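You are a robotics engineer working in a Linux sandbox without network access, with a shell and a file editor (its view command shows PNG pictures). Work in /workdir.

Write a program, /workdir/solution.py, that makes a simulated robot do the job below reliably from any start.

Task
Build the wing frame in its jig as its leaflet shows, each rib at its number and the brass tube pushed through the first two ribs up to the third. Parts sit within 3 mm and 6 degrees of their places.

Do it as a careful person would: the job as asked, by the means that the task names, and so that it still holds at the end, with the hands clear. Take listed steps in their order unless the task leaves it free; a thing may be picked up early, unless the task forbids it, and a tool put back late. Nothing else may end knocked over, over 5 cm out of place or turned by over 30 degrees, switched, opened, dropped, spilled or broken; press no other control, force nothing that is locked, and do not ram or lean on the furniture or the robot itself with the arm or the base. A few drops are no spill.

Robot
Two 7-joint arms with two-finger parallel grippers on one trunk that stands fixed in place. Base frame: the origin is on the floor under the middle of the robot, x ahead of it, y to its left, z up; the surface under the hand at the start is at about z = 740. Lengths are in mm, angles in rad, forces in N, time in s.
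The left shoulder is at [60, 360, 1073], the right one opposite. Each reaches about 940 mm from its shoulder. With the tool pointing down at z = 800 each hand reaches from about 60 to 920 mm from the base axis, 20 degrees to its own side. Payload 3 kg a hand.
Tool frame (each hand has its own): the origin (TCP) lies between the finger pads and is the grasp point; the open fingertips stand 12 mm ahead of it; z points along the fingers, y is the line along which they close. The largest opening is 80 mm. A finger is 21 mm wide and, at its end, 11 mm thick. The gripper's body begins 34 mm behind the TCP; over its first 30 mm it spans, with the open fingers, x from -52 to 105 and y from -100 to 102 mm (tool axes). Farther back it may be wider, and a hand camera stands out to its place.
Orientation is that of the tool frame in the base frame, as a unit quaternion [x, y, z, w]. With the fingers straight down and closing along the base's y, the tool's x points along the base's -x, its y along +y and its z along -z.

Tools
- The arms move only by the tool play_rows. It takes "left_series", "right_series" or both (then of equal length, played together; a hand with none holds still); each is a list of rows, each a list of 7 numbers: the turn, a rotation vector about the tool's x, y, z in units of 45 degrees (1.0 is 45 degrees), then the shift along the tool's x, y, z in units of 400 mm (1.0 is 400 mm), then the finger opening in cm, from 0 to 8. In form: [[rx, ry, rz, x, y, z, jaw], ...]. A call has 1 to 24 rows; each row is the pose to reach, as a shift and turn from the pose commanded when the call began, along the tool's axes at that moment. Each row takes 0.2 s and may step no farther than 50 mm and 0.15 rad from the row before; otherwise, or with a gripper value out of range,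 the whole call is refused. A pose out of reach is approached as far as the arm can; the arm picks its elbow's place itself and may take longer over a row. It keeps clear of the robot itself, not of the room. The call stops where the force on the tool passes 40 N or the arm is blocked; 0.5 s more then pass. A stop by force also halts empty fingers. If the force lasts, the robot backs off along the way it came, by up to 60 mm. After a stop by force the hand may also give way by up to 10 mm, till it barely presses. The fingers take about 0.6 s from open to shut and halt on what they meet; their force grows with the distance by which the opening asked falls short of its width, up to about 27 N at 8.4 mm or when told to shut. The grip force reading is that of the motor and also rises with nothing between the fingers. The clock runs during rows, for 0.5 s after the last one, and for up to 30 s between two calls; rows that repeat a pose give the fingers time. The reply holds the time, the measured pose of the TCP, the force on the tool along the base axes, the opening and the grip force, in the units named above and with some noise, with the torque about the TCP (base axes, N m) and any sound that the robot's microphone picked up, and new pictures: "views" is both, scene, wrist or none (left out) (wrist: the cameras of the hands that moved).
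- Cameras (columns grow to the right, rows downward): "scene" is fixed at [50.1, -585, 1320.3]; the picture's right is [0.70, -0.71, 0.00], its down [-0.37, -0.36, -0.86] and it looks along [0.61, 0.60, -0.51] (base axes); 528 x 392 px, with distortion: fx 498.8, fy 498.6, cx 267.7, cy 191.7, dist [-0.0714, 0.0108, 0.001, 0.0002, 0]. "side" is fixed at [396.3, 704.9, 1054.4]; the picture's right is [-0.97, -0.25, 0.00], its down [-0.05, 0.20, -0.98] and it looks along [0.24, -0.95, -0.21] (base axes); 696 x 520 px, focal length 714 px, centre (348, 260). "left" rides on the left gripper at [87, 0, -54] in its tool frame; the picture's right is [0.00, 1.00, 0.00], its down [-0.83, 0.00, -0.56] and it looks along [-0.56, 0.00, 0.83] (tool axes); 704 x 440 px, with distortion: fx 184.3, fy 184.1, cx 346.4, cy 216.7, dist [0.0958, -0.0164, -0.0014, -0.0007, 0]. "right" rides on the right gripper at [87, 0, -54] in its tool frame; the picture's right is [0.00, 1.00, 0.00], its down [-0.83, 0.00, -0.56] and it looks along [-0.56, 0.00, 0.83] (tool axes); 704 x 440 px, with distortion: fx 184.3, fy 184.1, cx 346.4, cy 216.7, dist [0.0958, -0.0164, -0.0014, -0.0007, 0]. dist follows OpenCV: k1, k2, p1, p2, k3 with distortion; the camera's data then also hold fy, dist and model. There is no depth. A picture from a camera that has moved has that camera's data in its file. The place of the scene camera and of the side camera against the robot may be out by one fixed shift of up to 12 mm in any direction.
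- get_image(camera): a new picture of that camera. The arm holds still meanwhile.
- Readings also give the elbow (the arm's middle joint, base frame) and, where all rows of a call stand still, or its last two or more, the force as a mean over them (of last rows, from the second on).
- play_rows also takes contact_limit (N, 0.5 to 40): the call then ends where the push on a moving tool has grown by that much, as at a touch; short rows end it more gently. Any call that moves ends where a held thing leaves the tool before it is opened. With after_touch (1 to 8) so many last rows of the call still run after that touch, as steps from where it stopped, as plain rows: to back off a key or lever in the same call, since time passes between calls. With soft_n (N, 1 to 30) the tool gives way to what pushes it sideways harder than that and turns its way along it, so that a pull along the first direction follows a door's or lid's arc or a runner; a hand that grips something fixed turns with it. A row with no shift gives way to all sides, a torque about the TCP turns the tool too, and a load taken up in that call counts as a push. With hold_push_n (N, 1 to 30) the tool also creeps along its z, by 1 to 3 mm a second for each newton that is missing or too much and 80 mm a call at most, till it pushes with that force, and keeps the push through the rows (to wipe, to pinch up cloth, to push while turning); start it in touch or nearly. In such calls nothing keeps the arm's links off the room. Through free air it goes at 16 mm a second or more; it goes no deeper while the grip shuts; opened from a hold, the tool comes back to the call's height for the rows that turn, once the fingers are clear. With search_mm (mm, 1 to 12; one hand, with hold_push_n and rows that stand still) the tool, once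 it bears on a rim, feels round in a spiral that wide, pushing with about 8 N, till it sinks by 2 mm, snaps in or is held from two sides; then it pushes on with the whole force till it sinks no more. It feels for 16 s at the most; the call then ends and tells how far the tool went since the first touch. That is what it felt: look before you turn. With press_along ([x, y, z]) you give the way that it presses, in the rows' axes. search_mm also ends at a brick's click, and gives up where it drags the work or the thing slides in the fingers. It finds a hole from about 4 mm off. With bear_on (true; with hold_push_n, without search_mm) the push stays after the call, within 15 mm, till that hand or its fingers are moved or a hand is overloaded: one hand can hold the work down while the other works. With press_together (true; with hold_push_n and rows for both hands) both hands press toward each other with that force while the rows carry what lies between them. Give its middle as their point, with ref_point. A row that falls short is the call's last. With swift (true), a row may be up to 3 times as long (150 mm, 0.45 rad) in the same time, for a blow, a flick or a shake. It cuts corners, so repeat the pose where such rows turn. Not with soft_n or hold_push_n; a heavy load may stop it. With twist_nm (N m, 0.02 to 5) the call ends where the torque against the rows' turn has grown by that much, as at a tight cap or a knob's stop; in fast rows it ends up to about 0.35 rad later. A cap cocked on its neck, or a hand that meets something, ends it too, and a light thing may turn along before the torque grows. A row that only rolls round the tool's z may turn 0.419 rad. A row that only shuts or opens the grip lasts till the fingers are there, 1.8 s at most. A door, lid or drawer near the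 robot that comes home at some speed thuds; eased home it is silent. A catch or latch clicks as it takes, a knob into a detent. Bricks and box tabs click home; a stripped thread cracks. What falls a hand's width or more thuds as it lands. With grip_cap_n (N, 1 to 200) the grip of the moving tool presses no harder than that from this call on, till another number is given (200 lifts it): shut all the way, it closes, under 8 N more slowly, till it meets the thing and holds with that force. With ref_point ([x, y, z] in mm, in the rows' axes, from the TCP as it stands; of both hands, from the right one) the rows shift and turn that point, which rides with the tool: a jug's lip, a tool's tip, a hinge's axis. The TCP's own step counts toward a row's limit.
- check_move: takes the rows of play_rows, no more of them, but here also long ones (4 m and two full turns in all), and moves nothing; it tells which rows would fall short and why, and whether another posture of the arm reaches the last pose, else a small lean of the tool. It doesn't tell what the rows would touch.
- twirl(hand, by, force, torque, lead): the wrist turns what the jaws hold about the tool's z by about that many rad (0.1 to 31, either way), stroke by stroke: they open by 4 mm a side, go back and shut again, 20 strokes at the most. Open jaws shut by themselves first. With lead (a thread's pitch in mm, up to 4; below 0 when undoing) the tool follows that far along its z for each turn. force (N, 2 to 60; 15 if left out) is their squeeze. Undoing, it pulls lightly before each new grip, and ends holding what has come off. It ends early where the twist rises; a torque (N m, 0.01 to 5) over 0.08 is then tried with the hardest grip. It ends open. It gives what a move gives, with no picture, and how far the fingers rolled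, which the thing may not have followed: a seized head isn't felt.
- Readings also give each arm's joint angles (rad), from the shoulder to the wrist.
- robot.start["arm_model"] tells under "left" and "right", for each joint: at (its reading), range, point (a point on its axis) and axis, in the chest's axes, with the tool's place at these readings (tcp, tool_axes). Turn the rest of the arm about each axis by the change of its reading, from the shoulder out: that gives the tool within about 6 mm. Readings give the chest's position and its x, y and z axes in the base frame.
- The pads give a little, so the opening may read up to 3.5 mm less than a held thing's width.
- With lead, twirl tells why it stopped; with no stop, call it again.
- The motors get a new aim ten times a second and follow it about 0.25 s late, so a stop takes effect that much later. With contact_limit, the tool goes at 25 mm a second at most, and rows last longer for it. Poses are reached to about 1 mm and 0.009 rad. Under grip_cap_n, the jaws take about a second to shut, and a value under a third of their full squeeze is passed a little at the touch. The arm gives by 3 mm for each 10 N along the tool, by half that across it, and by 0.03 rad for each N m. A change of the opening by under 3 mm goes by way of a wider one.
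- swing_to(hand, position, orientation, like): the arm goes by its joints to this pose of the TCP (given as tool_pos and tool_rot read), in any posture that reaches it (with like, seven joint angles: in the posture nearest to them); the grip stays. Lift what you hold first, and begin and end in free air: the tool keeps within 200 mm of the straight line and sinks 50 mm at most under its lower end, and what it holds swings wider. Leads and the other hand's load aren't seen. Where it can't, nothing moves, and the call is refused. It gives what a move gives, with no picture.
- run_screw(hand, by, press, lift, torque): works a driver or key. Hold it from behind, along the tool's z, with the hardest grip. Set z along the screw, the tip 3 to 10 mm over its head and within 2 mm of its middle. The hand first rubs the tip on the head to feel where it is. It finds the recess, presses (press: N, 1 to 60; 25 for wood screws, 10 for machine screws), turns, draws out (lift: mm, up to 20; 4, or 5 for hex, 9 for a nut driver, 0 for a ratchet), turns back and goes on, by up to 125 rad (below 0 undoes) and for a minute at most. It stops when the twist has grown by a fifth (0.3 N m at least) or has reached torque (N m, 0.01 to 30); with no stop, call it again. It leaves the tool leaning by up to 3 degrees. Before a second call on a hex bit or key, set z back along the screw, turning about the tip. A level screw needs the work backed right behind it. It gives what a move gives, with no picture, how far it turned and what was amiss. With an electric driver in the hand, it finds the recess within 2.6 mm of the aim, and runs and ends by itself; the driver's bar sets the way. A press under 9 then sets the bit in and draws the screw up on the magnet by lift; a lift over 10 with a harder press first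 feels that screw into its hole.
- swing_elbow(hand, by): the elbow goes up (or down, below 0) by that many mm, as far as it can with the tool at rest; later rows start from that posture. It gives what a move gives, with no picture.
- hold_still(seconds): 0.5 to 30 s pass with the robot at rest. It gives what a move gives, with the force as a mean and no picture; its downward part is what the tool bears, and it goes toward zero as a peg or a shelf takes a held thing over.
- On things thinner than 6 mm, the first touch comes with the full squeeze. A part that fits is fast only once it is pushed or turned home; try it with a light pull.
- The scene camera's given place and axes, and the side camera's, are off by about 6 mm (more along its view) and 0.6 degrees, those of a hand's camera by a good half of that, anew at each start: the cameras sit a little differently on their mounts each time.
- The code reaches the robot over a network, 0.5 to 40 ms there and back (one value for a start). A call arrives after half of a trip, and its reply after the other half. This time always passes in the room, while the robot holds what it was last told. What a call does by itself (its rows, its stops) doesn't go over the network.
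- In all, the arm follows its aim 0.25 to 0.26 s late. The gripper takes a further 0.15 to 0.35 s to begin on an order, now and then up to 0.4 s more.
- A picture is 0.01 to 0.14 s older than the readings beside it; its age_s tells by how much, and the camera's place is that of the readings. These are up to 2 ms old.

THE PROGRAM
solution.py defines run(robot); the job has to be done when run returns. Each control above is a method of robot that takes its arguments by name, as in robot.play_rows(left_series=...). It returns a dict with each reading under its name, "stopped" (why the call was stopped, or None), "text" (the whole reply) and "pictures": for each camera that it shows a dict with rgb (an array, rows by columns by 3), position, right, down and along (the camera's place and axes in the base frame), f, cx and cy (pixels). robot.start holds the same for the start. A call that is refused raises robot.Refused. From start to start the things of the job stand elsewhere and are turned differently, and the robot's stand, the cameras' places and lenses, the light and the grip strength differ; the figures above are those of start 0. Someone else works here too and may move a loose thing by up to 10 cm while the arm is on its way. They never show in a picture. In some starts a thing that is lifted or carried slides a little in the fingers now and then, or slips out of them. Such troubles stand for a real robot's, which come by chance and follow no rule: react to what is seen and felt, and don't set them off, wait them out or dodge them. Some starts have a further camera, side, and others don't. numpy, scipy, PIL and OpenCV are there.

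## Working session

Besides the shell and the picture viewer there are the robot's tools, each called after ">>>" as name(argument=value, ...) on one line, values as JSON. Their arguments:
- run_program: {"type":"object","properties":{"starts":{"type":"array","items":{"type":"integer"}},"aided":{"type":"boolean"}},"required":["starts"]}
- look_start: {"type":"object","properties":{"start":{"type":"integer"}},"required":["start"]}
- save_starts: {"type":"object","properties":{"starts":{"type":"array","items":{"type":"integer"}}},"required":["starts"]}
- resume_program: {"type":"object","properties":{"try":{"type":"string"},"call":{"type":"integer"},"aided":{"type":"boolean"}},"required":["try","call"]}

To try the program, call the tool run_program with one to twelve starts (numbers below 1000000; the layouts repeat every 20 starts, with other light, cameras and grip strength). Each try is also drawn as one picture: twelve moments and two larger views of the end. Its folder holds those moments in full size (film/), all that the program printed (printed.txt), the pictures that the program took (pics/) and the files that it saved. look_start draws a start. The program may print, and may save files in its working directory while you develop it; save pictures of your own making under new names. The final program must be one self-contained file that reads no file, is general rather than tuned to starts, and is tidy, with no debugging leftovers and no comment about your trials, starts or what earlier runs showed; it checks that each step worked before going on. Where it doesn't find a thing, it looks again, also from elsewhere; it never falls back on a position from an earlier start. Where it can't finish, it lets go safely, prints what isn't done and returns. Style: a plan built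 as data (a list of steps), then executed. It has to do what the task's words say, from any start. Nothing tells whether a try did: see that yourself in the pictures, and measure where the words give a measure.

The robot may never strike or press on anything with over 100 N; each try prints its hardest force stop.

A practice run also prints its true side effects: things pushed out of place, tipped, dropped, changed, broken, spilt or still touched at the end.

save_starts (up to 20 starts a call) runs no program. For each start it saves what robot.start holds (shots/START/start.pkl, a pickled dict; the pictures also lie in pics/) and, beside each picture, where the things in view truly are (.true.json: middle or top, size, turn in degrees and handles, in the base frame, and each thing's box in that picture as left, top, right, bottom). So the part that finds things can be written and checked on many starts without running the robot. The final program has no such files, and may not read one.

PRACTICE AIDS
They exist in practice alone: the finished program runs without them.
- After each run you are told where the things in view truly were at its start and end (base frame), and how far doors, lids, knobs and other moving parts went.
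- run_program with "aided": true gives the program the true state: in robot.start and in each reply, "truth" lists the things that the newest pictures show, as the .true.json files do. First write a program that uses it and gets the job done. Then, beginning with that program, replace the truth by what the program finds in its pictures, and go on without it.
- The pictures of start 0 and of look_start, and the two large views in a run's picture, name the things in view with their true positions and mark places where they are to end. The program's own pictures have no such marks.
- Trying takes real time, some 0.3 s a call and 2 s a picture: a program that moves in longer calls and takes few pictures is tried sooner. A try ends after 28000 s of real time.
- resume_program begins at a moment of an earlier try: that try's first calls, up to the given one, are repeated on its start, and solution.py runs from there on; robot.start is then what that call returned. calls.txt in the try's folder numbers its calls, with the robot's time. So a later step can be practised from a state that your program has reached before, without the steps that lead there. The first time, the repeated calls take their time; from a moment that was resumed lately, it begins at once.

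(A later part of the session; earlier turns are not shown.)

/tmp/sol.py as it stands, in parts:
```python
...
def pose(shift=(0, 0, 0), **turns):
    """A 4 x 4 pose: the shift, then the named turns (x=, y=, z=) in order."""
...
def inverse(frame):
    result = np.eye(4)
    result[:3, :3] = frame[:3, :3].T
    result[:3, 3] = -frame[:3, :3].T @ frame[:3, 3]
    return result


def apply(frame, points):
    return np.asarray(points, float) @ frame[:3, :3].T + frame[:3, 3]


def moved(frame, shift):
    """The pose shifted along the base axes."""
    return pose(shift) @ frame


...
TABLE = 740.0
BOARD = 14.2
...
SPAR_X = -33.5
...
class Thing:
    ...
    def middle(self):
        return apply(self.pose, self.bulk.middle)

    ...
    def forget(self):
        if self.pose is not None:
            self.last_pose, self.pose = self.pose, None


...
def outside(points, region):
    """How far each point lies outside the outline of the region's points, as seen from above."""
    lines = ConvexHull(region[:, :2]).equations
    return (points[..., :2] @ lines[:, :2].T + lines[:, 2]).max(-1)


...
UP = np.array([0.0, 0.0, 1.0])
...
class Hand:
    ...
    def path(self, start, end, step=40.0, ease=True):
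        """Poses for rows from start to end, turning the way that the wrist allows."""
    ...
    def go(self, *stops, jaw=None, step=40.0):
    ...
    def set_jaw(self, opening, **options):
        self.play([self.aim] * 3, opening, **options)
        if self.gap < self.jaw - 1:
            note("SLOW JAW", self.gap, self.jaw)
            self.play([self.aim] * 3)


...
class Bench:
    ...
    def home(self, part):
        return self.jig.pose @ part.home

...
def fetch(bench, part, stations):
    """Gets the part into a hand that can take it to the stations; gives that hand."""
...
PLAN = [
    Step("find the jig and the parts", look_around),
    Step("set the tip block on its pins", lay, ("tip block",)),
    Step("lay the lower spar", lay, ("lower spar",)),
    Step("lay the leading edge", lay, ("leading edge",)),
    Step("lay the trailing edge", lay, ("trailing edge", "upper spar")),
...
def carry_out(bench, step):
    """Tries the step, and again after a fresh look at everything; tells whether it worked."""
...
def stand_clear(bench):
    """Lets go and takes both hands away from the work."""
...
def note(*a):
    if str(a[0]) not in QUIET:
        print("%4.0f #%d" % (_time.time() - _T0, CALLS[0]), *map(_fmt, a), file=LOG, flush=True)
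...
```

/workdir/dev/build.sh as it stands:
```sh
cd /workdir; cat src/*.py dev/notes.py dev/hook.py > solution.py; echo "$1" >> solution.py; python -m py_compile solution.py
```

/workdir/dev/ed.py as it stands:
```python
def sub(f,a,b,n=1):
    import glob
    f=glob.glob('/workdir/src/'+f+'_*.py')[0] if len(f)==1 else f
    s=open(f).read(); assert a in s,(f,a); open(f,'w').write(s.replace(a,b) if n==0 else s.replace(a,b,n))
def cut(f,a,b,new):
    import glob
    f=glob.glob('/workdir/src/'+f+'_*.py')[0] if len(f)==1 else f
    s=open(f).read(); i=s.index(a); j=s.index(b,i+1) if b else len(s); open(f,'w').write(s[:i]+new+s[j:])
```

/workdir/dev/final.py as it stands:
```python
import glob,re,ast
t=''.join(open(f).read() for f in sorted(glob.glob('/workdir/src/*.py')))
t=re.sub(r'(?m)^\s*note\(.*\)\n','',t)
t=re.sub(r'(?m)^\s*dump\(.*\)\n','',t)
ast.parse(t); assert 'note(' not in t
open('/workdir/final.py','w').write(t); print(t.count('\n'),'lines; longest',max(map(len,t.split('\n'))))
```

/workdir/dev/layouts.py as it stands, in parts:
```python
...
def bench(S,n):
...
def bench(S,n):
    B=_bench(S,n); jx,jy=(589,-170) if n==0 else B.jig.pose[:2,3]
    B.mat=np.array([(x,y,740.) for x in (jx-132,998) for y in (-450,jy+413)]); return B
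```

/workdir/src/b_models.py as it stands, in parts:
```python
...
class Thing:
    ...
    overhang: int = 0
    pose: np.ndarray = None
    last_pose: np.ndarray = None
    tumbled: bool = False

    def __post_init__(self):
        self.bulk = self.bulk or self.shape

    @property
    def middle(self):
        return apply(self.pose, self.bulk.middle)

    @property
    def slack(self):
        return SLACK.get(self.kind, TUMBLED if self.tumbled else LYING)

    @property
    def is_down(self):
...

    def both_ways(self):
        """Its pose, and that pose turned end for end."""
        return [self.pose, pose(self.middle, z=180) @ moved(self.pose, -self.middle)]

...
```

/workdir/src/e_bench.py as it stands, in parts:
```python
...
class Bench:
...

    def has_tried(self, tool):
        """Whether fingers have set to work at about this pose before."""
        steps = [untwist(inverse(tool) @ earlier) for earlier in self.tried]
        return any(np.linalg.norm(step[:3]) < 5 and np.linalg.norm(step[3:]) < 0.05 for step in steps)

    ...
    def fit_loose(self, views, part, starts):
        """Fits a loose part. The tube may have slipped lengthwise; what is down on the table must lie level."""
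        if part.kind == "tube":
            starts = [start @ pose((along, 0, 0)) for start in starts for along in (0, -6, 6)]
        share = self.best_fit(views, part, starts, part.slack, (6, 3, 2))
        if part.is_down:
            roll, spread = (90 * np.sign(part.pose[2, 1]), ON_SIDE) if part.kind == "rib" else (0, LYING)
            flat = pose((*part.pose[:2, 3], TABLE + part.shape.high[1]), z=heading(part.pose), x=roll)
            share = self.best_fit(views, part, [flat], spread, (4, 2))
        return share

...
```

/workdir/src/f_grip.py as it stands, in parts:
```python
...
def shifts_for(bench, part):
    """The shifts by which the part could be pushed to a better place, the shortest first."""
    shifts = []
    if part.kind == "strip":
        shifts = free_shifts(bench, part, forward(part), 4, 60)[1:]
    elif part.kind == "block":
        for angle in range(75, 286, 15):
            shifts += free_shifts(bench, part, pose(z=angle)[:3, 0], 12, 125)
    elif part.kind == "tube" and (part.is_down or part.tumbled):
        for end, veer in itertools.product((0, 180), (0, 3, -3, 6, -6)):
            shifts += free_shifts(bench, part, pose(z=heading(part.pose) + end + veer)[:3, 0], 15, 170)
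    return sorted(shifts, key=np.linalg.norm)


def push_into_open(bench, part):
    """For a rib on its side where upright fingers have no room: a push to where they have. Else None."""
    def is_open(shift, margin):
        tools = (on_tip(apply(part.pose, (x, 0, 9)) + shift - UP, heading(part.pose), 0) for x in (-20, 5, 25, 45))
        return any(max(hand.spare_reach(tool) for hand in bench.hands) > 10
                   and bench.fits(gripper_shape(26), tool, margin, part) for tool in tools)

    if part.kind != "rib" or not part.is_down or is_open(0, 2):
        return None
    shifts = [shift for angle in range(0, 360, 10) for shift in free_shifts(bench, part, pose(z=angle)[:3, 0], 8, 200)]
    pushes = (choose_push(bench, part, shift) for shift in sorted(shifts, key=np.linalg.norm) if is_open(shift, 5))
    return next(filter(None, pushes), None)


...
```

```bash
cd /workdir/dev; cat > e12.py <<'E'
from ed import *
cut('b','''    @property
    def is_down''','''    def both_ways''','')
sub('e','''    def has_tried''','''    def floor_of(self, part):
        """The height of what is under the part's middle: the jig's board or the table."""
        return TABLE + BOARD * (outside(part.middle, apply(self.jig.pose, self.jig.bulk.corners)) < -1)

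    def is_down(self, part):
        """Whether the part is the tube or a rib, and lies flat on that floor."""
        return part.kind in ("tube", "rib") and part.middle[2] < self.floor_of(part) + part.shape.high[1] + 2.5

    def has_tried''')
sub('e','what is down on the table must lie level','what is down on its floor must lie level')
sub('e','if part.is_down:','if self.is_down(part):')
sub('e','TABLE + part.shape.high[1]), z=heading','self.floor_of(part) + part.shape.high[1]), z=heading')
sub('f','(part.is_down or part.tumbled)','(bench.is_down(part) or part.tumbled)')
sub('f','not part.is_down','not bench.is_down(part)')
E
PYTHONPATH=. python e12.py; grep -n is_down ../src/*.py; python t78.py 049_start214:1187 049_start205:586 2>&1 | cut -c1-200
```

```text
../src/e_bench.py:45:    def is_down(self, part):
../src/e_bench.py:154:        if self.is_down(part):
../src/f_grip.py:267:    elif part.kind == "tube" and (bench.is_down(part) or part.tumbled):
../src/f_grip.py:280:    if part.kind != "rib" or not bench.is_down(part) or is_open(0, 2):
049_start214:1187 tube share 0.99 [718.05 -38.3  757.59] [718.05 -38.30 757.59 | -0.00 0.00 89.29] [719. -38. 758. -91.   7.] 2s
  push None 0s
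  85 #0 route tube 47.97 R x18 z9.0 l0 r5 o11 c28 drag:R y179 l0 by(12 -134)
  route True 81s
049_start205:586 rib 3 share 0.89 [547.7   82.43 742.02] [521.01 73.80 742.02 | -90.00 -0.01 -3.29] [547.  83. 742.  14.  90.] 1s
  push drag:R y87 l0 by(-30 11) 1s
 104 #0 route rib 3 45.30 L MAKESHIFT [-19.70 -11.00 9.21 | 90.00 0.00 -0.00] w18.4 r0 o30 c35 None
  route True 14s
```

```bash
cd /workdir; cat > dev/x9.py <<'E'
import random
def main(bench):
    rnd = random.Random(int(bench.jig.pose[0, 3] * 1000))
    for step in PLAN[1:]:
        part = bench.things[step.arguments[0]] if step.arguments else None
        if part and part not in bench.built and part.kind == "tube":
            try:
                goal = bench.home(part) @ pose((96, 0, 0))
                hand = fetch(bench, part, [bench.home(part) @ pose((42, 0, 0)), goal])
                up = moved(hand.aim, max(0, 835 - hand.aim[2, 3]) * UP); over = bench.jig.pose @ pose((SPAR_X, 214, 0), z=90) @ inverse(hand.hold); over[2, 3] = 835
                tools = hand.path(up, over, 8, ease=False); k = 1 + int((len(tools) - 1) * rnd.uniform(0.2, 0.95))
                hand.go(up, tools[k]); hand.load = None; part.forget(); part.tumbled = True
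                hand.set_jaw(hand.gap + 4); note("DROPPED", part.name, inverse(bench.jig.pose) @ part.last_pose)
            except Exception as e:
                note("SETBACK", e, traceback.format_exc()); stand_clear(bench)
        ok = carry_out(bench, step); note("RESULT", step.words, ok)
        if not ok: print("FAILED", step.words); break
    stand_clear(bench)
TRIES = 4
E
sh dev/build.sh "$(cat dev/x9.py)"
```

```text
(no output)
```

>>> run_program(starts=[240,242,243,244,245,247,248,251,254,255,257,258], aided=true)

```text
start 240: the program ran to its end; ended at 1714 s after 1155 calls; force stops 0; side effects: none; picture: runs/053_start240/film.png
truly, at the start (base frame, mm): wing jig middle [575.0, -191.0, 763.0], turned -83.0 degrees; first rib middle [638.0, 95.0, 762.0], turned -6.0 degrees; second rib middle [733.0, 83.0, 762.0], turned -6.0 degrees; third rib middle [574.0, 97.0, 762.0], turned -6.0 degrees; fourth rib middle [669.0, 86.0, 762.0], turned -6.0 degrees; fifth rib middle [542.0, 96.0, 762.0], turned -6.0 degrees; sixth rib middle [701.0, 78.0, 762.0], turned -6.0 degrees; seventh rib middle [605.0, 86.0, 762.0], turned -6.0 degrees; spruce spar middle [750.0, -170.0, 761.0], turned -90.0 degrees; spruce spar middle [773.0, -170.0, 761.0], turned -90.0 degrees; balsa leading edge middle [796.0, -170.0, 763.0], turned -90.0 degrees; balsa trailing edge middle [823.0, -170.0, 761.0], turned -90.0 degrees; brass joiner tube middle [727.0, -170.0, 762.0], turned -90.0 degrees; balsa tip block middle [796.0, 156.0, 750.0], turned 8.0 degrees; rib holder middle [637.0, 80.0, 749.0], turned -6.0 degrees; yellow flight battery middle [605.0, -470.0, 752.0], turned -86.0 degrees
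truly, at the end (base frame, mm): wing jig middle [575.0, -191.0, 763.0], turned -83.0 degrees; first rib middle [551.0, -33.0, 777.0], turned -83.0 degrees; second rib middle [555.0, -76.0, 777.0], turned -83.0 degrees; third rib middle [558.0, -121.0, 777.0], turned -83.0 degrees; fourth rib middle [561.0, -164.0, 777.0], turned -83.0 degrees; fifth rib middle [564.0, -208.0, 777.0], turned -83.0 degrees; sixth rib middle [568.0, -252.0, 777.0], turned -83.0 degrees; seventh rib middle [571.0, -296.0, 777.0], turned -83.0 degrees; spruce spar middle [539.0, -178.0, 784.0], turned -83.0 degrees; spruce spar middle [539.0, -178.0, 770.0], turned -83.0 degrees; balsa leading edge middle [505.0, -181.0, 772.0], turned -80.0 degrees; balsa trailing edge middle [624.0, -168.0, 770.0], turned -91.0 degrees; brass joiner tube middle [548.0, -69.0, 775.0], turned -83.0 degrees; balsa tip block middle [580.0, -337.0, 777.0], turned -83.0 degrees; green outer wing middle [530.0, -613.0, 763.0], turned -90.0 degrees; blue canopy middle [659.0, -545.0, 751.0], turned -90.0 degrees
truly, parts that move: brown mailer lid turns from 90 (shut) to 0 (open) degrees: -0 at the start, -0 to -0 on the way, -0 at the end; brown mailer tuck flap turns from 90 (shut) to 0 (open) degrees: -0 at the start, -0 to -0 on the way, -0 at the end
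feed the tube through ribs 1 and 2: the tube was not found

start 242: the program ran to its end; ended at 1668 s after 1036 calls; force stops 0; side effects: none; picture: runs/053_start242/film.png
truly, at the start (base frame, mm): wing jig middle [539.0, -220.0, 763.0], turned -90.0 degrees; first rib middle [542.0, 94.0, 762.0], turned -15.0 degrees; second rib middle [634.0, 66.0, 762.0], turned -15.0 degrees; third rib middle [479.0, 107.0, 762.0], turned -15.0 degrees; fourth rib middle [571.0, 79.0, 762.0], turned -15.0 degrees; fifth rib middle [447.0, 112.0, 762.0], turned -15.0 degrees; sixth rib middle [601.0, 67.0, 762.0], turned -15.0 degrees; seventh rib middle [508.0, 91.0, 762.0], turned -15.0 degrees; spruce spar middle [700.0, -220.0, 761.0], turned -90.0 degrees; spruce spar middle [723.0, -220.0, 761.0], turned -90.0 degrees; balsa leading edge middle [746.0, -220.0, 763.0], turned -90.0 degrees; balsa trailing edge middle [773.0, -220.0, 761.0], turned -90.0 degrees; brass joiner tube middle [677.0, -220.0, 762.0], turned -90.0 degrees; balsa tip block middle [721.0, 40.0, 750.0], turned -15.0 degrees; rib holder middle [538.0, 79.0, 749.0], turned -15.0 degrees; red spares carton middle [585.0, 313.0, 748.0], turned -95.0 degrees
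truly, at the end (base frame, mm): wing jig middle [539.0, -220.0, 763.0], turned -90.0 degrees; first rib middle [535.0, -60.0, 777.0], turned -90.0 degrees; second rib middle [533.0, -104.0, 777.0], turned -90.0 degrees; third rib middle [531.0, -147.0, 777.0], turned -90.0 degrees; fourth rib middle [528.0, -191.0, 777.0], turned -90.0 degrees; fifth rib middle [526.0, -235.0, 777.0], turned -90.0 degrees; sixth rib middle [524.0, -280.0, 777.0], turned -90.0 degrees; seventh rib middle [522.0, -323.0, 777.0], turned -90.0 degrees; spruce spar middle [505.0, -204.0, 784.0], turned -90.0 degrees; spruce spar middle [505.0, -203.0, 770.0], turned -90.0 degrees; balsa leading edge middle [471.0, -202.0, 772.0], turned -87.0 degrees; balsa trailing edge middle [590.0, -203.0, 770.0], turned -98.0 degrees; brass joiner tube middle [527.0, -95.0, 775.0], turned -90.0 degrees; balsa tip block middle [526.0, -366.0, 777.0], turned -90.0 degrees; blue canopy middle [609.0, -595.0, 751.0], turned -90.0 degrees; yellow flight battery middle [555.0, -520.0, 752.0], turned -86.0 degrees
truly, parts that move: brown mailer tuck flap turns from 90 (shut) to 0 (open) degrees: -0 at the start, -0 to -0 on the way, -0 at the end; brown mailer lid turns from 90 (shut) to 0 (open) degrees: -0 at the start, -0 to -0 on the way, -0 at the end; brown mailer right lid wing turns from 90 (shut) to 0 (open) degrees: 0 at the start, 0 to 0 on the way, 0 at the end
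feed the tube through ribs 1 and 2: the tube was not found

start 243: the program ran to its end; ended at 1671 s after 1168 calls; force stops 0; side effects: none; picture: runs/053_start243/film.png
truly, at the start (base frame, mm): wing jig middle [639.0, -120.0, 763.0], turned -90.0 degrees; first rib middle [646.0, 198.0, 762.0], turned -10.0 degrees; second rib middle [740.0, 179.0, 762.0], turned -10.0 degrees; third rib middle [582.0, 206.0, 762.0], turned -10.0 degrees; fourth rib middle [676.0, 187.0, 762.0], turned -10.0 degrees; fifth rib middle [550.0, 208.0, 762.0], turned -10.0 degrees; sixth rib middle [707.0, 177.0, 762.0], turned -10.0 degrees; seventh rib middle [612.0, 192.0, 762.0], turned -10.0 degrees; spruce spar middle [785.0, -109.0, 761.0], turned -90.0 degrees; spruce spar middle [808.0, -109.0, 761.0], turned -90.0 degrees; balsa leading edge middle [831.0, -109.0, 763.0], turned -90.0 degrees; balsa trailing edge middle [858.0, -109.0, 761.0], turned -90.0 degrees; brass joiner tube middle [762.0, -108.0, 762.0], turned -90.0 degrees; balsa tip block middle [809.0, 211.0, 750.0], turned 21.0 degrees; rib holder middle [643.0, 184.0, 749.0], turned -10.0 degrees; blue spares carton middle [610.0, 417.0, 748.0], turned -84.0 degrees
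truly, at the end (base frame, mm): wing jig middle [639.0, -120.0, 763.0], turned -90.0 degrees; first rib middle [635.0, 40.0, 777.0], turned -90.0 degrees; second rib middle [633.0, -4.0, 777.0], turned -90.0 degrees; third rib middle [631.0, -48.0, 777.0], turned -90.0 degrees; fourth rib middle [629.0, -92.0, 777.0], turned -90.0 degrees; fifth rib middle [627.0, -136.0, 777.0], turned -90.0 degrees; sixth rib middle [625.0, -180.0, 777.0], turned -90.0 degrees; seventh rib middle [623.0, -224.0, 777.0], turned -90.0 degrees; spruce spar middle [605.0, -103.0, 784.0], turned -90.0 degrees; spruce spar middle [605.0, -103.0, 770.0], turned -90.0 degrees; balsa leading edge middle [571.0, -102.0, 772.0], turned -87.0 degrees; balsa trailing edge middle [690.0, -103.0, 770.0], turned -98.0 degrees; brass joiner tube middle [627.0, 4.0, 775.0], turned -90.0 degrees; balsa tip block middle [626.0, -266.0, 777.0], turned -89.0 degrees; green outer wing middle [580.0, -563.0, 763.0], turned -90.0 degrees; green wing's holder middle [580.0, -575.0, 749.0], turned -90.0 degrees
truly, parts that move: brown mailer right lid wing turns from 90 (shut) to 0 (open) degrees: 0 at the start, 0 to 0 on the way, 0 at the end; brown mailer right back ear turns from 90 (shut) to 0 (open) degrees: 0 at the start, 0 to 0 on the way, 0 at the end
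feed the tube through ribs 1 and 2: the tube was not found

start 244: the program ran to its end; ended at 1698 s after 1059 calls; force stops 0; side effects: none; picture: runs/053_start244/film.png
truly, at the start (base frame, mm): wing jig middle [539.0, -170.0, 763.0], turned -90.0 degrees; first rib middle [550.0, 170.0, 762.0], turned 9.0 degrees; second rib middle [645.0, 183.0, 762.0], turned 9.0 degrees; third rib middle [488.0, 155.0, 762.0], turned 9.0 degrees; fourth rib middle [583.0, 169.0, 762.0], turned 9.0 degrees; fifth rib middle [457.0, 146.0, 762.0], turned 9.0 degrees; sixth rib middle [615.0, 170.0, 762.0], turned 9.0 degrees; seventh rib middle [521.0, 153.0, 762.0], turned 9.0 degrees; spruce spar middle [696.0, -176.0, 761.0], turned -88.0 degrees; spruce spar middle [719.0, -176.0, 761.0], turned -88.0 degrees; balsa leading edge middle [742.0, -175.0, 763.0], turned -88.0 degrees; balsa trailing edge middle [769.0, -174.0, 761.0], turned -88.0 degrees; brass joiner tube middle [673.0, -177.0, 762.0], turned -88.0 degrees; balsa tip block middle [738.0, 89.0, 750.0], turned -13.0 degrees; rib holder middle [553.0, 155.0, 749.0], turned 9.0 degrees; red spares carton middle [585.0, 363.0, 748.0], turned -95.0 degrees
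truly, at the end (base frame, mm): wing jig middle [539.0, -170.0, 763.0], turned -90.0 degrees; first rib middle [535.0, -10.0, 777.0], turned -90.0 degrees; second rib middle [533.0, -54.0, 777.0], turned -90.0 degrees; third rib middle [531.0, -98.0, 777.0], turned -90.0 degrees; fourth rib middle [529.0, -142.0, 777.0], turned -90.0 degrees; fifth rib middle [527.0, -186.0, 777.0], turned -90.0 degrees; sixth rib middle [525.0, -230.0, 777.0], turned -90.0 degrees; seventh rib middle [523.0, -274.0, 777.0], turned -90.0 degrees; spruce spar middle [505.0, -154.0, 784.0], turned -90.0 degrees; spruce spar middle [505.0, -153.0, 770.0], turned -90.0 degrees; balsa leading edge middle [471.0, -153.0, 772.0], turned -87.0 degrees; balsa trailing edge middle [590.0, -154.0, 770.0], turned -98.0 degrees; brass joiner tube middle [527.0, -45.0, 775.0], turned 90.0 degrees; balsa tip block middle [526.0, -316.0, 777.0], turned -90.0 degrees; grey motor pod middle [704.0, -605.0, 775.0], turned -90.0 degrees; blue canopy middle [609.0, -545.0, 751.0], turned -90.0 degrees
truly, parts that move: brown mailer tuck flap turns from 90 (shut) to 0 (open) degrees: -0 at the start, -0 to -0 on the way, -0 at the end; brown mailer lid turns from 90 (shut) to 0 (open) degrees: -0 at the start, -0 to -0 on the way, -0 at the end
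feed the tube through ribs 1 and 2: the tube was not found

start 245: the program ran to its end; ended at 1776 s after 1095 calls; force stops 0; side effects: none; picture: runs/053_start245/film.png
truly, at the start (base frame, mm): wing jig middle [589.0, -120.0, 763.0], turned -90.0 degrees; first rib middle [618.0, 172.0, 762.0], turned -1.0 degrees; second rib middle [714.0, 168.0, 762.0], turned -1.0 degrees; third rib middle [554.0, 170.0, 762.0], turned -1.0 degrees; fourth rib middle [650.0, 166.0, 762.0], turned -1.0 degrees; fifth rib middle [522.0, 166.0, 762.0], turned -1.0 degrees; sixth rib middle [682.0, 161.0, 762.0], turned -1.0 degrees; seventh rib middle [586.0, 161.0, 762.0], turned -1.0 degrees; spruce spar middle [744.0, -133.0, 761.0], turned -88.0 degrees; spruce spar middle [767.0, -132.0, 761.0], turned -88.0 degrees; balsa leading edge middle [790.0, -132.0, 763.0], turned -88.0 degrees; balsa trailing edge middle [817.0, -130.0, 761.0], turned -88.0 degrees; brass joiner tube middle [721.0, -134.0, 762.0], turned -88.0 degrees; balsa tip block middle [788.0, 216.0, 750.0], turned -2.0 degrees; yellow flight battery middle [605.0, -420.0, 752.0], turned -86.0 degrees; brass nose weight middle [530.0, -420.0, 752.0], turned -90.0 degrees
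truly, at the end (base frame, mm): wing jig middle [589.0, -120.0, 763.0], turned -90.0 degrees; first rib middle [585.0, 40.0, 777.0], turned -90.0 degrees; second rib middle [583.0, -4.0, 777.0], turned -90.0 degrees; third rib middle [581.0, -47.0, 777.0], turned -90.0 degrees; fourth rib middle [579.0, -92.0, 777.0], turned -90.0 degrees; fifth rib middle [577.0, -136.0, 777.0], turned -90.0 degrees; sixth rib middle [575.0, -180.0, 777.0], turned -90.0 degrees; seventh rib middle [573.0, -224.0, 777.0], turned -90.0 degrees; spruce spar middle [555.0, -104.0, 784.0], turned -90.0 degrees; spruce spar middle [555.0, -103.0, 770.0], turned -90.0 degrees; balsa leading edge middle [521.0, -102.0, 772.0], turned -87.0 degrees; balsa trailing edge middle [640.0, -103.0, 770.0], turned -98.0 degrees; brass joiner tube middle [577.0, 5.0, 775.0], turned -90.0 degrees; balsa tip block middle [576.0, -266.0, 777.0], turned -89.0 degrees; green outer wing middle [530.0, -563.0, 763.0], turned -90.0 degrees; brown mailer right lid wing middle [585.0, 540.0, 741.0], turned to 0.0 degrees (shut 90.0, open 0.0)
truly, parts that move: brown mailer right lid wing turns from 90 (shut) to 0 (open) degrees: 0 at the start, 0 to 0 on the way, 0 at the end; brown mailer lid turns from 90 (shut) to 0 (open) degrees: -0 at the start, -0 to -0 on the way, -0 at the end
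feed the tube through ribs 1 and 2: the tube was not found

start 247: the program ran to its end; ended at 1724 s after 1138 calls; force stops 0; side effects: none; picture: runs/053_start247/film.png
truly, at the start (base frame, mm): wing jig middle [589.0, -170.0, 763.0], turned -90.0 degrees; first rib middle [608.0, 145.0, 762.0], turned -18.0 degrees; second rib middle [699.0, 114.0, 762.0], turned -18.0 degrees; third rib middle [546.0, 160.0, 762.0], turned -18.0 degrees; fourth rib middle [637.0, 129.0, 762.0], turned -18.0 degrees; fifth rib middle [514.0, 166.0, 762.0], turned -18.0 degrees; sixth rib middle [666.0, 116.0, 762.0], turned -18.0 degrees; seventh rib middle [574.0, 143.0, 762.0], turned -18.0 degrees; spruce spar middle [741.0, -180.0, 761.0], turned -88.0 degrees; spruce spar middle [764.0, -179.0, 761.0], turned -88.0 degrees; balsa leading edge middle [787.0, -178.0, 763.0], turned -88.0 degrees; balsa trailing edge middle [814.0, -177.0, 761.0], turned -88.0 degrees; brass joiner tube middle [718.0, -181.0, 762.0], turned -88.0 degrees; balsa tip block middle [765.0, 101.0, 750.0], turned 9.0 degrees; rib holder middle [604.0, 130.0, 749.0], turned -18.0 degrees; blue spares carton middle [560.0, 368.0, 748.0], turned -84.0 degrees
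truly, at the end (base frame, mm): wing jig middle [589.0, -170.0, 763.0], turned -90.0 degrees; first rib middle [584.0, -10.0, 777.0], turned -90.0 degrees; second rib middle [582.0, -54.0, 777.0], turned -90.0 degrees; third rib middle [580.0, -98.0, 777.0], turned -90.0 degrees; fourth rib middle [578.0, -142.0, 777.0], turned -90.0 degrees; fifth rib middle [577.0, -186.0, 777.0], turned -90.0 degrees; sixth rib middle [575.0, -230.0, 777.0], turned -90.0 degrees; seventh rib middle [573.0, -274.0, 777.0], turned -90.0 degrees; spruce spar middle [555.0, -154.0, 784.0], turned -90.0 degrees; spruce spar middle [555.0, -153.0, 770.0], turned -90.0 degrees; balsa leading edge middle [521.0, -152.0, 772.0], turned -87.0 degrees; balsa trailing edge middle [641.0, -153.0, 770.0], turned -98.0 degrees; brass joiner tube middle [576.0, -46.0, 775.0], turned -91.0 degrees; balsa tip block middle [576.0, -316.0, 777.0], turned -90.0 degrees; green outer wing middle [530.0, -613.0, 763.0], turned -90.0 degrees; blue canopy middle [659.0, -545.0, 751.0], turned -90.0 degrees
truly, parts that move: brown mailer lid turns from 90 (shut) to 0 (open) degrees: -0 at the start, -0 to -0 on the way, -0 at the end; brown mailer tuck flap turns from 90 (shut) to 0 (open) degrees: -0 at the start, -0 to -0 on the way, -0 at the end; brown mailer right lid wing turns from 90 (shut) to 0 (open) degrees: 0 at the start, 0 to 0 on the way, 0 at the end
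feed the tube through ribs 1 and 2: the tube was not found

start 248: the program ran to its end; ended at 1706 s after 1093 calls; force stops 0; side effects: none; picture: runs/053_start248/film.png
truly, at the start (base frame, mm): wing jig middle [589.0, -120.0, 763.0], turned -90.0 degrees; first rib middle [614.0, 204.0, 762.0], turned 4.0 degrees; second rib middle [710.0, 208.0, 762.0], turned 4.0 degrees; third rib middle [551.0, 196.0, 762.0], turned 4.0 degrees; fourth rib middle [647.0, 200.0, 762.0], turned 4.0 degrees; fifth rib middle [519.0, 189.0, 762.0], turned 4.0 degrees; sixth rib middle [679.0, 198.0, 762.0], turned 4.0 degrees; seventh rib middle [583.0, 190.0, 762.0], turned 4.0 degrees; spruce spar middle [741.0, -101.0, 761.0], turned -90.0 degrees; spruce spar middle [764.0, -101.0, 761.0], turned -90.0 degrees; balsa leading edge middle [787.0, -101.0, 763.0], turned -90.0 degrees; balsa trailing edge middle [814.0, -101.0, 761.0], turned -90.0 degrees; brass joiner tube middle [718.0, -80.0, 760.0], turned 87.0 degrees; balsa tip block middle [793.0, 183.0, 750.0], turned 3.0 degrees; rib holder middle [615.0, 189.0, 749.0], turned 4.0 degrees; red spares carton middle [635.0, 413.0, 748.0], turned -95.0 degrees
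truly, at the end (base frame, mm): wing jig middle [589.0, -120.0, 763.0], turned -90.0 degrees; first rib middle [586.0, 40.0, 777.0], turned -90.0 degrees; second rib middle [584.0, -4.0, 777.0], turned -90.0 degrees; third rib middle [581.0, -48.0, 777.0], turned -90.0 degrees; fourth rib middle [579.0, -92.0, 777.0], turned -90.0 degrees; fifth rib middle [577.0, -136.0, 777.0], turned -90.0 degrees; sixth rib middle [575.0, -179.0, 777.0], turned -90.0 degrees; seventh rib middle [573.0, -224.0, 777.0], turned -90.0 degrees; spruce spar middle [555.0, -104.0, 784.0], turned -90.0 degrees; spruce spar middle [555.0, -103.0, 770.0], turned -90.0 degrees; balsa leading edge middle [521.0, -102.0, 772.0], turned -87.0 degrees; balsa trailing edge middle [640.0, -103.0, 770.0], turned -98.0 degrees; brass joiner tube middle [578.0, 5.0, 775.0], turned 90.0 degrees; balsa tip block middle [576.0, -266.0, 777.0], turned -90.0 degrees; green outer wing middle [530.0, -563.0, 763.0], turned -90.0 degrees; brown mailer right lid wing middle [585.0, 540.0, 741.0], turned to 0.0 degrees (shut 90.0, open 0.0)
truly, parts that move: brown mailer right lid wing turns from 90 (shut) to 0 (open) degrees: 0 at the start, 0 to 0 on the way, 0 at the end; brown mailer lid turns from 90 (shut) to 0 (open) degrees: -0 at the start, -0 to -0 on the way, -0 at the end
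feed the tube through ribs 1 and 2: the tube was not found

start 251: the program ran to its end; ended at 1570 s after 1042 calls; force stops 0; side effects: none; picture: runs/053_start251/film.png
truly, at the start (base frame, mm): wing jig middle [589.0, -220.0, 763.0], turned -90.0 degrees; first rib middle [603.0, 102.0, 762.0], turned -21.0 degrees; second rib middle [692.0, 66.0, 762.0], turned -21.0 degrees; third rib middle [542.0, 122.0, 762.0], turned -21.0 degrees; fourth rib middle [631.0, 85.0, 762.0], turned -21.0 degrees; fifth rib middle [511.0, 130.0, 762.0], turned -21.0 degrees; sixth rib middle [660.0, 70.0, 762.0], turned -21.0 degrees; seventh rib middle [569.0, 103.0, 762.0], turned -21.0 degrees; spruce spar middle [736.0, -217.0, 761.0], turned -89.0 degrees; spruce spar middle [759.0, -216.0, 761.0], turned -89.0 degrees; balsa leading edge middle [782.0, -216.0, 763.0], turned -89.0 degrees; balsa trailing edge middle [809.0, -216.0, 761.0], turned -89.0 degrees; brass joiner tube middle [713.0, -217.0, 762.0], turned -89.0 degrees; balsa tip block middle [769.0, 108.0, 750.0], turned -17.0 degrees; rib holder middle [598.0, 88.0, 749.0], turned -21.0 degrees; red spares carton middle [635.0, 313.0, 748.0], turned -95.0 degrees
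truly, at the end (base frame, mm): wing jig middle [589.0, -220.0, 763.0], turned -90.0 degrees; first rib middle [586.0, -60.0, 777.0], turned -90.0 degrees; second rib middle [584.0, -104.0, 777.0], turned -90.0 degrees; third rib middle [581.0, -148.0, 777.0], turned -90.0 degrees; fourth rib middle [579.0, -192.0, 777.0], turned -90.0 degrees; fifth rib middle [577.0, -236.0, 777.0], turned -90.0 degrees; sixth rib middle [575.0, -280.0, 777.0], turned -90.0 degrees; seventh rib middle [573.0, -324.0, 777.0], turned -90.0 degrees; spruce spar middle [555.0, -204.0, 784.0], turned -90.0 degrees; spruce spar middle [555.0, -203.0, 770.0], turned -90.0 degrees; balsa leading edge middle [521.0, -202.0, 772.0], turned -87.0 degrees; balsa trailing edge middle [640.0, -203.0, 770.0], turned -98.0 degrees; brass joiner tube middle [578.0, -94.0, 775.0], turned 90.0 degrees; balsa tip block middle [576.0, -366.0, 777.0], turned -90.0 degrees; yellow flight battery middle [605.0, -520.0, 752.0], turned -86.0 degrees; blue canopy middle [659.0, -595.0, 751.0], turned -90.0 degrees
truly, parts that move: brown mailer lid turns from 90 (shut) to 0 (open) degrees: -0 at the start, -0 to -0 on the way, -0 at the end; brown mailer tuck flap turns from 90 (shut) to 0 (open) degrees: -0 at the start, -0 to -0 on the way, -0 at the end
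feed the tube through ribs 1 and 2: the tube was not found

start 254: the program ran to its end; ended at 2012 s after 1232 calls; force stops 0; side effects: none; picture: runs/053_start254/film.png
truly, at the start (base frame, mm): wing jig middle [639.0, -120.0, 763.0], turned -90.0 degrees; first rib middle [638.0, 204.0, 762.0], turned 20.0 degrees; second rib middle [729.0, 235.0, 762.0], turned 20.0 degrees; third rib middle [580.0, 179.0, 762.0], turned 20.0 degrees; fourth rib middle [671.0, 210.0, 762.0], turned 20.0 degrees; fifth rib middle [551.0, 165.0, 762.0], turned 20.0 degrees; sixth rib middle [702.0, 217.0, 762.0], turned 20.0 degrees; seventh rib middle [612.0, 182.0, 762.0], turned 20.0 degrees; spruce spar middle [797.0, -122.0, 761.0], turned -91.0 degrees; spruce spar middle [820.0, -122.0, 761.0], turned -91.0 degrees; balsa leading edge middle [843.0, -123.0, 763.0], turned -91.0 degrees; balsa trailing edge middle [870.0, -123.0, 761.0], turned -91.0 degrees; brass joiner tube middle [774.0, -122.0, 762.0], turned -91.0 degrees; balsa tip block middle [830.0, 137.0, 750.0], turned 13.0 degrees; rib holder middle [643.0, 190.0, 749.0], turned 20.0 degrees; brass nose weight middle [580.0, -420.0, 752.0], turned -90.0 degrees
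truly, at the end (base frame, mm): wing jig middle [639.0, -120.0, 763.0], turned -90.0 degrees; first rib middle [635.0, 40.0, 777.0], turned -90.0 degrees; second rib middle [633.0, -4.0, 777.0], turned -90.0 degrees; third rib middle [632.0, -48.0, 777.0], turned -90.0 degrees; fourth rib middle [630.0, -92.0, 777.0], turned -90.0 degrees; fifth rib middle [628.0, -136.0, 777.0], turned -90.0 degrees; sixth rib middle [626.0, -180.0, 777.0], turned -90.0 degrees; seventh rib middle [623.0, -224.0, 777.0], turned -90.0 degrees; spruce spar middle [605.0, -104.0, 784.0], turned -90.0 degrees; spruce spar middle [605.0, -103.0, 770.0], turned -90.0 degrees; balsa leading edge middle [571.0, -102.0, 772.0], turned -87.0 degrees; balsa trailing edge middle [691.0, -103.0, 770.0], turned -98.0 degrees; brass joiner tube middle [627.0, 4.0, 775.0], turned -89.0 degrees; balsa tip block middle [626.0, -266.0, 777.0], turned -89.0 degrees; green outer wing middle [580.0, -563.0, 763.0], turned -90.0 degrees; green wing's holder middle [580.0, -575.0, 749.0], turned -90.0 degrees
truly, parts that move: brown mailer right lid wing turns from 90 (shut) to 0 (open) degrees: 0 at the start, 0 to 0 on the way, 0 at the end; brown mailer right back ear turns from 90 (shut) to 0 (open) degrees: 0 at the start, 0 to 0 on the way, 0 at the end
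set the tip block on its pins: the left hand stopped in row 24 (left hand): the held thing left the tool; the commanded pose is now the measured one
stand rib 6 at its number: the left hand stopped in row 5 (left hand): the held thing left the tool; the commanded pose is now the measured one
lay the upper spar: the upper spar is not in its place
feed the tube through ribs 1 and 2: the tube was not found

start 255: the program ran to its end; ended at 1602 s after 1058 calls; force stops 0; side effects: none; picture: runs/053_start255/film.png
truly, at the start (base frame, mm): wing jig middle [539.0, -120.0, 763.0], turned -90.0 degrees; first rib middle [577.0, 173.0, 762.0], turned 1.0 degrees; second rib middle [673.0, 173.0, 762.0], turned 1.0 degrees; third rib middle [513.0, 168.0, 762.0], turned 1.0 degrees; fourth rib middle [609.0, 168.0, 762.0], turned 1.0 degrees; fifth rib middle [481.0, 163.0, 762.0], turned 1.0 degrees; sixth rib middle [641.0, 165.0, 762.0], turned 1.0 degrees; seventh rib middle [545.0, 161.0, 762.0], turned 1.0 degrees; spruce spar middle [689.0, -119.0, 761.0], turned -89.0 degrees; spruce spar middle [712.0, -118.0, 761.0], turned -89.0 degrees; balsa leading edge middle [735.0, -118.0, 763.0], turned -89.0 degrees; balsa trailing edge middle [762.0, -117.0, 761.0], turned -89.0 degrees; brass joiner tube middle [666.0, -119.0, 762.0], turned -89.0 degrees; balsa tip block middle [724.0, 203.0, 750.0], turned 5.0 degrees; yellow flight battery middle [555.0, -420.0, 752.0], turned -86.0 degrees; brass nose weight middle [480.0, -420.0, 752.0], turned -90.0 degrees
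truly, at the end (base frame, mm): wing jig middle [539.0, -120.0, 763.0], turned -90.0 degrees; first rib middle [536.0, 40.0, 777.0], turned -90.0 degrees; second rib middle [534.0, -4.0, 777.0], turned -90.0 degrees; third rib middle [531.0, -48.0, 777.0], turned -90.0 degrees; fourth rib middle [529.0, -92.0, 777.0], turned -90.0 degrees; fifth rib middle [527.0, -136.0, 777.0], turned -90.0 degrees; sixth rib middle [525.0, -180.0, 777.0], turned -90.0 degrees; seventh rib middle [523.0, -224.0, 777.0], turned -90.0 degrees; spruce spar middle [505.0, -104.0, 784.0], turned -90.0 degrees; spruce spar middle [505.0, -103.0, 770.0], turned -90.0 degrees; balsa leading edge middle [471.0, -102.0, 772.0], turned -87.0 degrees; balsa trailing edge middle [591.0, -103.0, 770.0], turned -98.0 degrees; brass joiner tube middle [528.0, 4.0, 775.0], turned -90.0 degrees; balsa tip block middle [526.0, -266.0, 777.0], turned -90.0 degrees; grey motor pod middle [704.0, -555.0, 775.0], turned -90.0 degrees; blue fin middle [709.0, -635.0, 782.0], turned -90.0 degrees
truly, parts that move: brown mailer right lid wing turns from 90 (shut) to 0 (open) degrees: 0 at the start, 0 to 0 on the way, 0 at the end; brown mailer tuck flap turns from 90 (shut) to 0 (open) degrees: -0 at the start, -0 to -0 on the way, -0 at the end
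feed the tube through ribs 1 and 2: the tube was not found

start 257: the program ran to its end; ended at 1595 s after 1012 calls; force stops 0; side effects: none; picture: runs/053_start257/film.png
truly, at the start (base frame, mm): wing jig middle [539.0, -170.0, 763.0], turned -90.0 degrees; first rib middle [545.0, 147.0, 762.0], turned 20.0 degrees; second rib middle [636.0, 177.0, 762.0], turned 20.0 degrees; third rib middle [486.0, 121.0, 762.0], turned 20.0 degrees; fourth rib middle [577.0, 152.0, 762.0], turned 20.0 degrees; fifth rib middle [458.0, 107.0, 762.0], turned 20.0 degrees; sixth rib middle [609.0, 159.0, 762.0], turned 20.0 degrees; seventh rib middle [519.0, 125.0, 762.0], turned 20.0 degrees; spruce spar middle [694.0, -150.0, 761.0], turned -91.0 degrees; spruce spar middle [717.0, -150.0, 761.0], turned -91.0 degrees; balsa leading edge middle [740.0, -151.0, 763.0], turned -91.0 degrees; balsa trailing edge middle [767.0, -151.0, 761.0], turned -91.0 degrees; brass joiner tube middle [671.0, -149.0, 762.0], turned -91.0 degrees; balsa tip block middle [729.0, 103.0, 750.0], turned 3.0 degrees; yellow flight battery middle [555.0, -470.0, 752.0], turned -86.0 degrees; rib holder middle [550.0, 133.0, 749.0], turned 20.0 degrees
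truly, at the end (base frame, mm): wing jig middle [539.0, -170.0, 763.0], turned -90.0 degrees; first rib middle [535.0, -10.0, 777.0], turned -90.0 degrees; second rib middle [533.0, -54.0, 777.0], turned -91.0 degrees; third rib middle [531.0, -98.0, 777.0], turned -90.0 degrees; fourth rib middle [529.0, -142.0, 777.0], turned -90.0 degrees; fifth rib middle [527.0, -186.0, 777.0], turned -90.0 degrees; sixth rib middle [525.0, -230.0, 777.0], turned -90.0 degrees; seventh rib middle [524.0, -274.0, 777.0], turned -90.0 degrees; spruce spar middle [505.0, -154.0, 784.0], turned -90.0 degrees; spruce spar middle [505.0, -153.0, 770.0], turned -90.0 degrees; balsa leading edge middle [471.0, -152.0, 772.0], turned -87.0 degrees; balsa trailing edge middle [591.0, -153.0, 770.0], turned -98.0 degrees; brass joiner tube middle [527.0, -46.0, 775.0], turned -90.0 degrees; balsa tip block middle [526.0, -316.0, 777.0], turned -90.0 degrees; grey motor pod middle [704.0, -605.0, 775.0], turned -90.0 degrees; blue canopy middle [609.0, -545.0, 751.0], turned -90.0 degrees
truly, parts that move: brown mailer tuck flap turns from 90 (shut) to 0 (open) degrees: -0 at the start, -0 to -0 on the way, -0 at the end; brown mailer lid turns from 90 (shut) to 0 (open) degrees: -0 at the start, -0 to -0 on the way, -0 at the end; brown mailer right lid wing turns from 90 (shut) to 0 (open) degrees: 0 at the start, 0 to 0 on the way, 0 at the end
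feed the tube through ribs 1 and 2: the tube was not found

start 258: the program ran to its end; ended at 1674 s after 1140 calls; force stops 0; side effects: none; picture: runs/053_start258/film.png
truly, at the start (base frame, mm): wing jig middle [539.0, -120.0, 763.0], turned -90.0 degrees; first rib middle [564.0, 188.0, 762.0], turned -7.0 degrees; second rib middle [659.0, 175.0, 762.0], turned -7.0 degrees; third rib middle [500.0, 192.0, 762.0], turned -7.0 degrees; fourth rib middle [595.0, 179.0, 762.0], turned -7.0 degrees; fifth rib middle [468.0, 192.0, 762.0], turned -7.0 degrees; sixth rib middle [626.0, 171.0, 762.0], turned -7.0 degrees; seventh rib middle [531.0, 180.0, 762.0], turned -7.0 degrees; spruce spar middle [700.0, -120.0, 761.0], turned -90.0 degrees; spruce spar middle [723.0, -120.0, 761.0], turned -90.0 degrees; balsa leading edge middle [746.0, -120.0, 763.0], turned -90.0 degrees; balsa trailing edge middle [773.0, -120.0, 761.0], turned -90.0 degrees; brass joiner tube middle [677.0, -120.0, 762.0], turned -90.0 degrees; balsa tip block middle [724.0, 183.0, 750.0], turned 7.0 degrees; rib holder middle [562.0, 174.0, 749.0], turned -7.0 degrees; stick holder middle [725.0, -120.0, 751.0], turned -90.0 degrees
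truly, at the end (base frame, mm): wing jig middle [539.0, -120.0, 763.0], turned -90.0 degrees; first rib middle [535.0, 40.0, 777.0], turned -90.0 degrees; second rib middle [533.0, -4.0, 777.0], turned -90.0 degrees; third rib middle [531.0, -48.0, 777.0], turned -90.0 degrees; fourth rib middle [529.0, -92.0, 777.0], turned -90.0 degrees; fifth rib middle [527.0, -136.0, 777.0], turned -90.0 degrees; sixth rib middle [525.0, -180.0, 777.0], turned -90.0 degrees; seventh rib middle [523.0, -224.0, 777.0], turned -90.0 degrees; spruce spar middle [504.0, -103.0, 784.0], turned -90.0 degrees; spruce spar middle [505.0, -103.0, 770.0], turned -90.0 degrees; balsa leading edge middle [471.0, -102.0, 772.0], turned -87.0 degrees; balsa trailing edge middle [591.0, -103.0, 770.0], turned -98.0 degrees; brass joiner tube middle [527.0, 4.0, 775.0], turned -90.0 degrees; balsa tip block middle [526.0, -266.0, 777.0], turned -90.0 degrees; grey motor pod middle [704.0, -555.0, 775.0], turned -90.0 degrees; blue fin middle [709.0, -635.0, 782.0], turned -90.0 degrees
truly, parts that move: brown mailer right lid wing turns from 90 (shut) to 0 (open) degrees: 0 at the start, 0 to 0 on the way, 0 at the end; brown mailer tuck flap turns from 90 (shut) to 0 (open) degrees: -0 at the start, -0 to -0 on the way, -0 at the end
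feed the tube through ribs 1 and 2: the tube was not found
```

```bash
cd /workdir; python dev/final.py; python dev/lint.py final.py; awk 'length>120' final.py | head; wc -l final.py; diff final.py final_051.py
```

```text
1963 lines; longest 120
unused def run
undefined []
long []
1963 final.py
179,180d178
< # The ribs' notches are aimed a little ahead of the lower spar's middle, and the upper spar goes where they are.
< NOTCH_X = SPAR_X - 0.3
235a234,238
>     @property
>     def is_down(self):
>         """Whether it is the tube or a rib, and lies flat on the table."""
>         return self.kind in ("tube", "rib") and self.middle[2] < TABLE + self.shape.high[1] + 2.5
> 
318c321
<     home = pose((NOTCH_X, RIB_YS[k], SEAT))
---
>     home = pose((SPAR_X - 0.3, RIB_YS[k], SEAT))
350c353
<               strip_model("upper spar", spar, moved(strip_line(NOTCH_X, 0), (0, 0, WEB_TOP)), SPAR_STOP - WEB_TOP),
---
>               strip_model("upper spar", spar, moved(SPAR_LINE, (0, 0, WEB_TOP)), SPAR_STOP - WEB_TOP),
860,867d862
<     def floor_of(self, part):
<         """The height of what is under the part's middle: the jig's board or the table."""
<         return TABLE + BOARD * (outside(part.middle, apply(self.jig.pose, self.jig.bulk.corners)) < -1)
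< 
<     def is_down(self, part):
<         """Whether the part is the tube or a rib, and lies flat on that floor."""
<         return part.kind in ("tube", "rib") and part.middle[2] < self.floor_of(part) + part.shape.high[1] + 2.5
< 
965c960
<         """Fits a loose part. The tube may have slipped lengthwise; what is down on its floor must lie level."""
---
>         """Fits a loose part. The tube may have slipped lengthwise; what is down on the table must lie level."""
969c964
<         if self.is_down(part):
---
>         if part.is_down:
971c966
<             flat = pose((*part.pose[:2, 3], self.floor_of(part) + part.shape.high[1]), z=heading(part.pose), x=roll)
---
>             flat = pose((*part.pose[:2, 3], TABLE + part.shape.high[1]), z=heading(part.pose), x=roll)
1370c1365
<     elif part.kind == "tube" and (bench.is_down(part) or part.tumbled):
---
>     elif part.kind == "tube" and (part.is_down or part.tumbled):
1383c1378
<     if part.kind != "rib" or not bench.is_down(part) or is_open(0, 2):
---
>     if part.kind != "rib" or not part.is_down or is_open(0, 2):
```

```bash
cd /workdir; cp final.py solution.py; cp final.py final_054.py; grep -n "truth\|open(\|pickle\|imwrite\|np.save" solution.py | head; tail -30 solution.py
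```

```text
1376:def push_into_open(bench, part):
1378:    def is_open(shift, margin):
1383:    if part.kind != "rib" or not bench.is_down(part) or is_open(0, 2):
1386:    pushes = (choose_push(bench, part, shift) for shift in sorted(shifts, key=np.linalg.norm) if is_open(shift, 5))
1645:    if push := push_into_open(bench, part):


def carry_out(bench, step):
    """Tries the step, and again after a fresh look at everything; tells whether it worked."""
    for attempt in range(TRIES):
        try:
            if attempt:
                stand_clear(bench)
                bench.survey()
            step.action(bench, *step.arguments)
            return True
        except Exception as trouble:
            print(f"{step.words}: {trouble}")
    return False


def stand_clear(bench):
    """Lets go and takes both hands away from the work."""
    for action in (empty_hands, *(functools.partial(Bench.park, hand=hand) for hand in bench.hands)):
        try:
            action(bench)
        except Exception as trouble:
            print(f"standing clear: {trouble}")


def run(robot):
    bench = Bench(robot)
    undone = list(itertools.dropwhile(lambda step: carry_out(bench, step), PLAN))
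    stand_clear(bench)
    print("Not done: " + "; ".join(step.words for step in undone) if undone else "The wing frame is built.")
```

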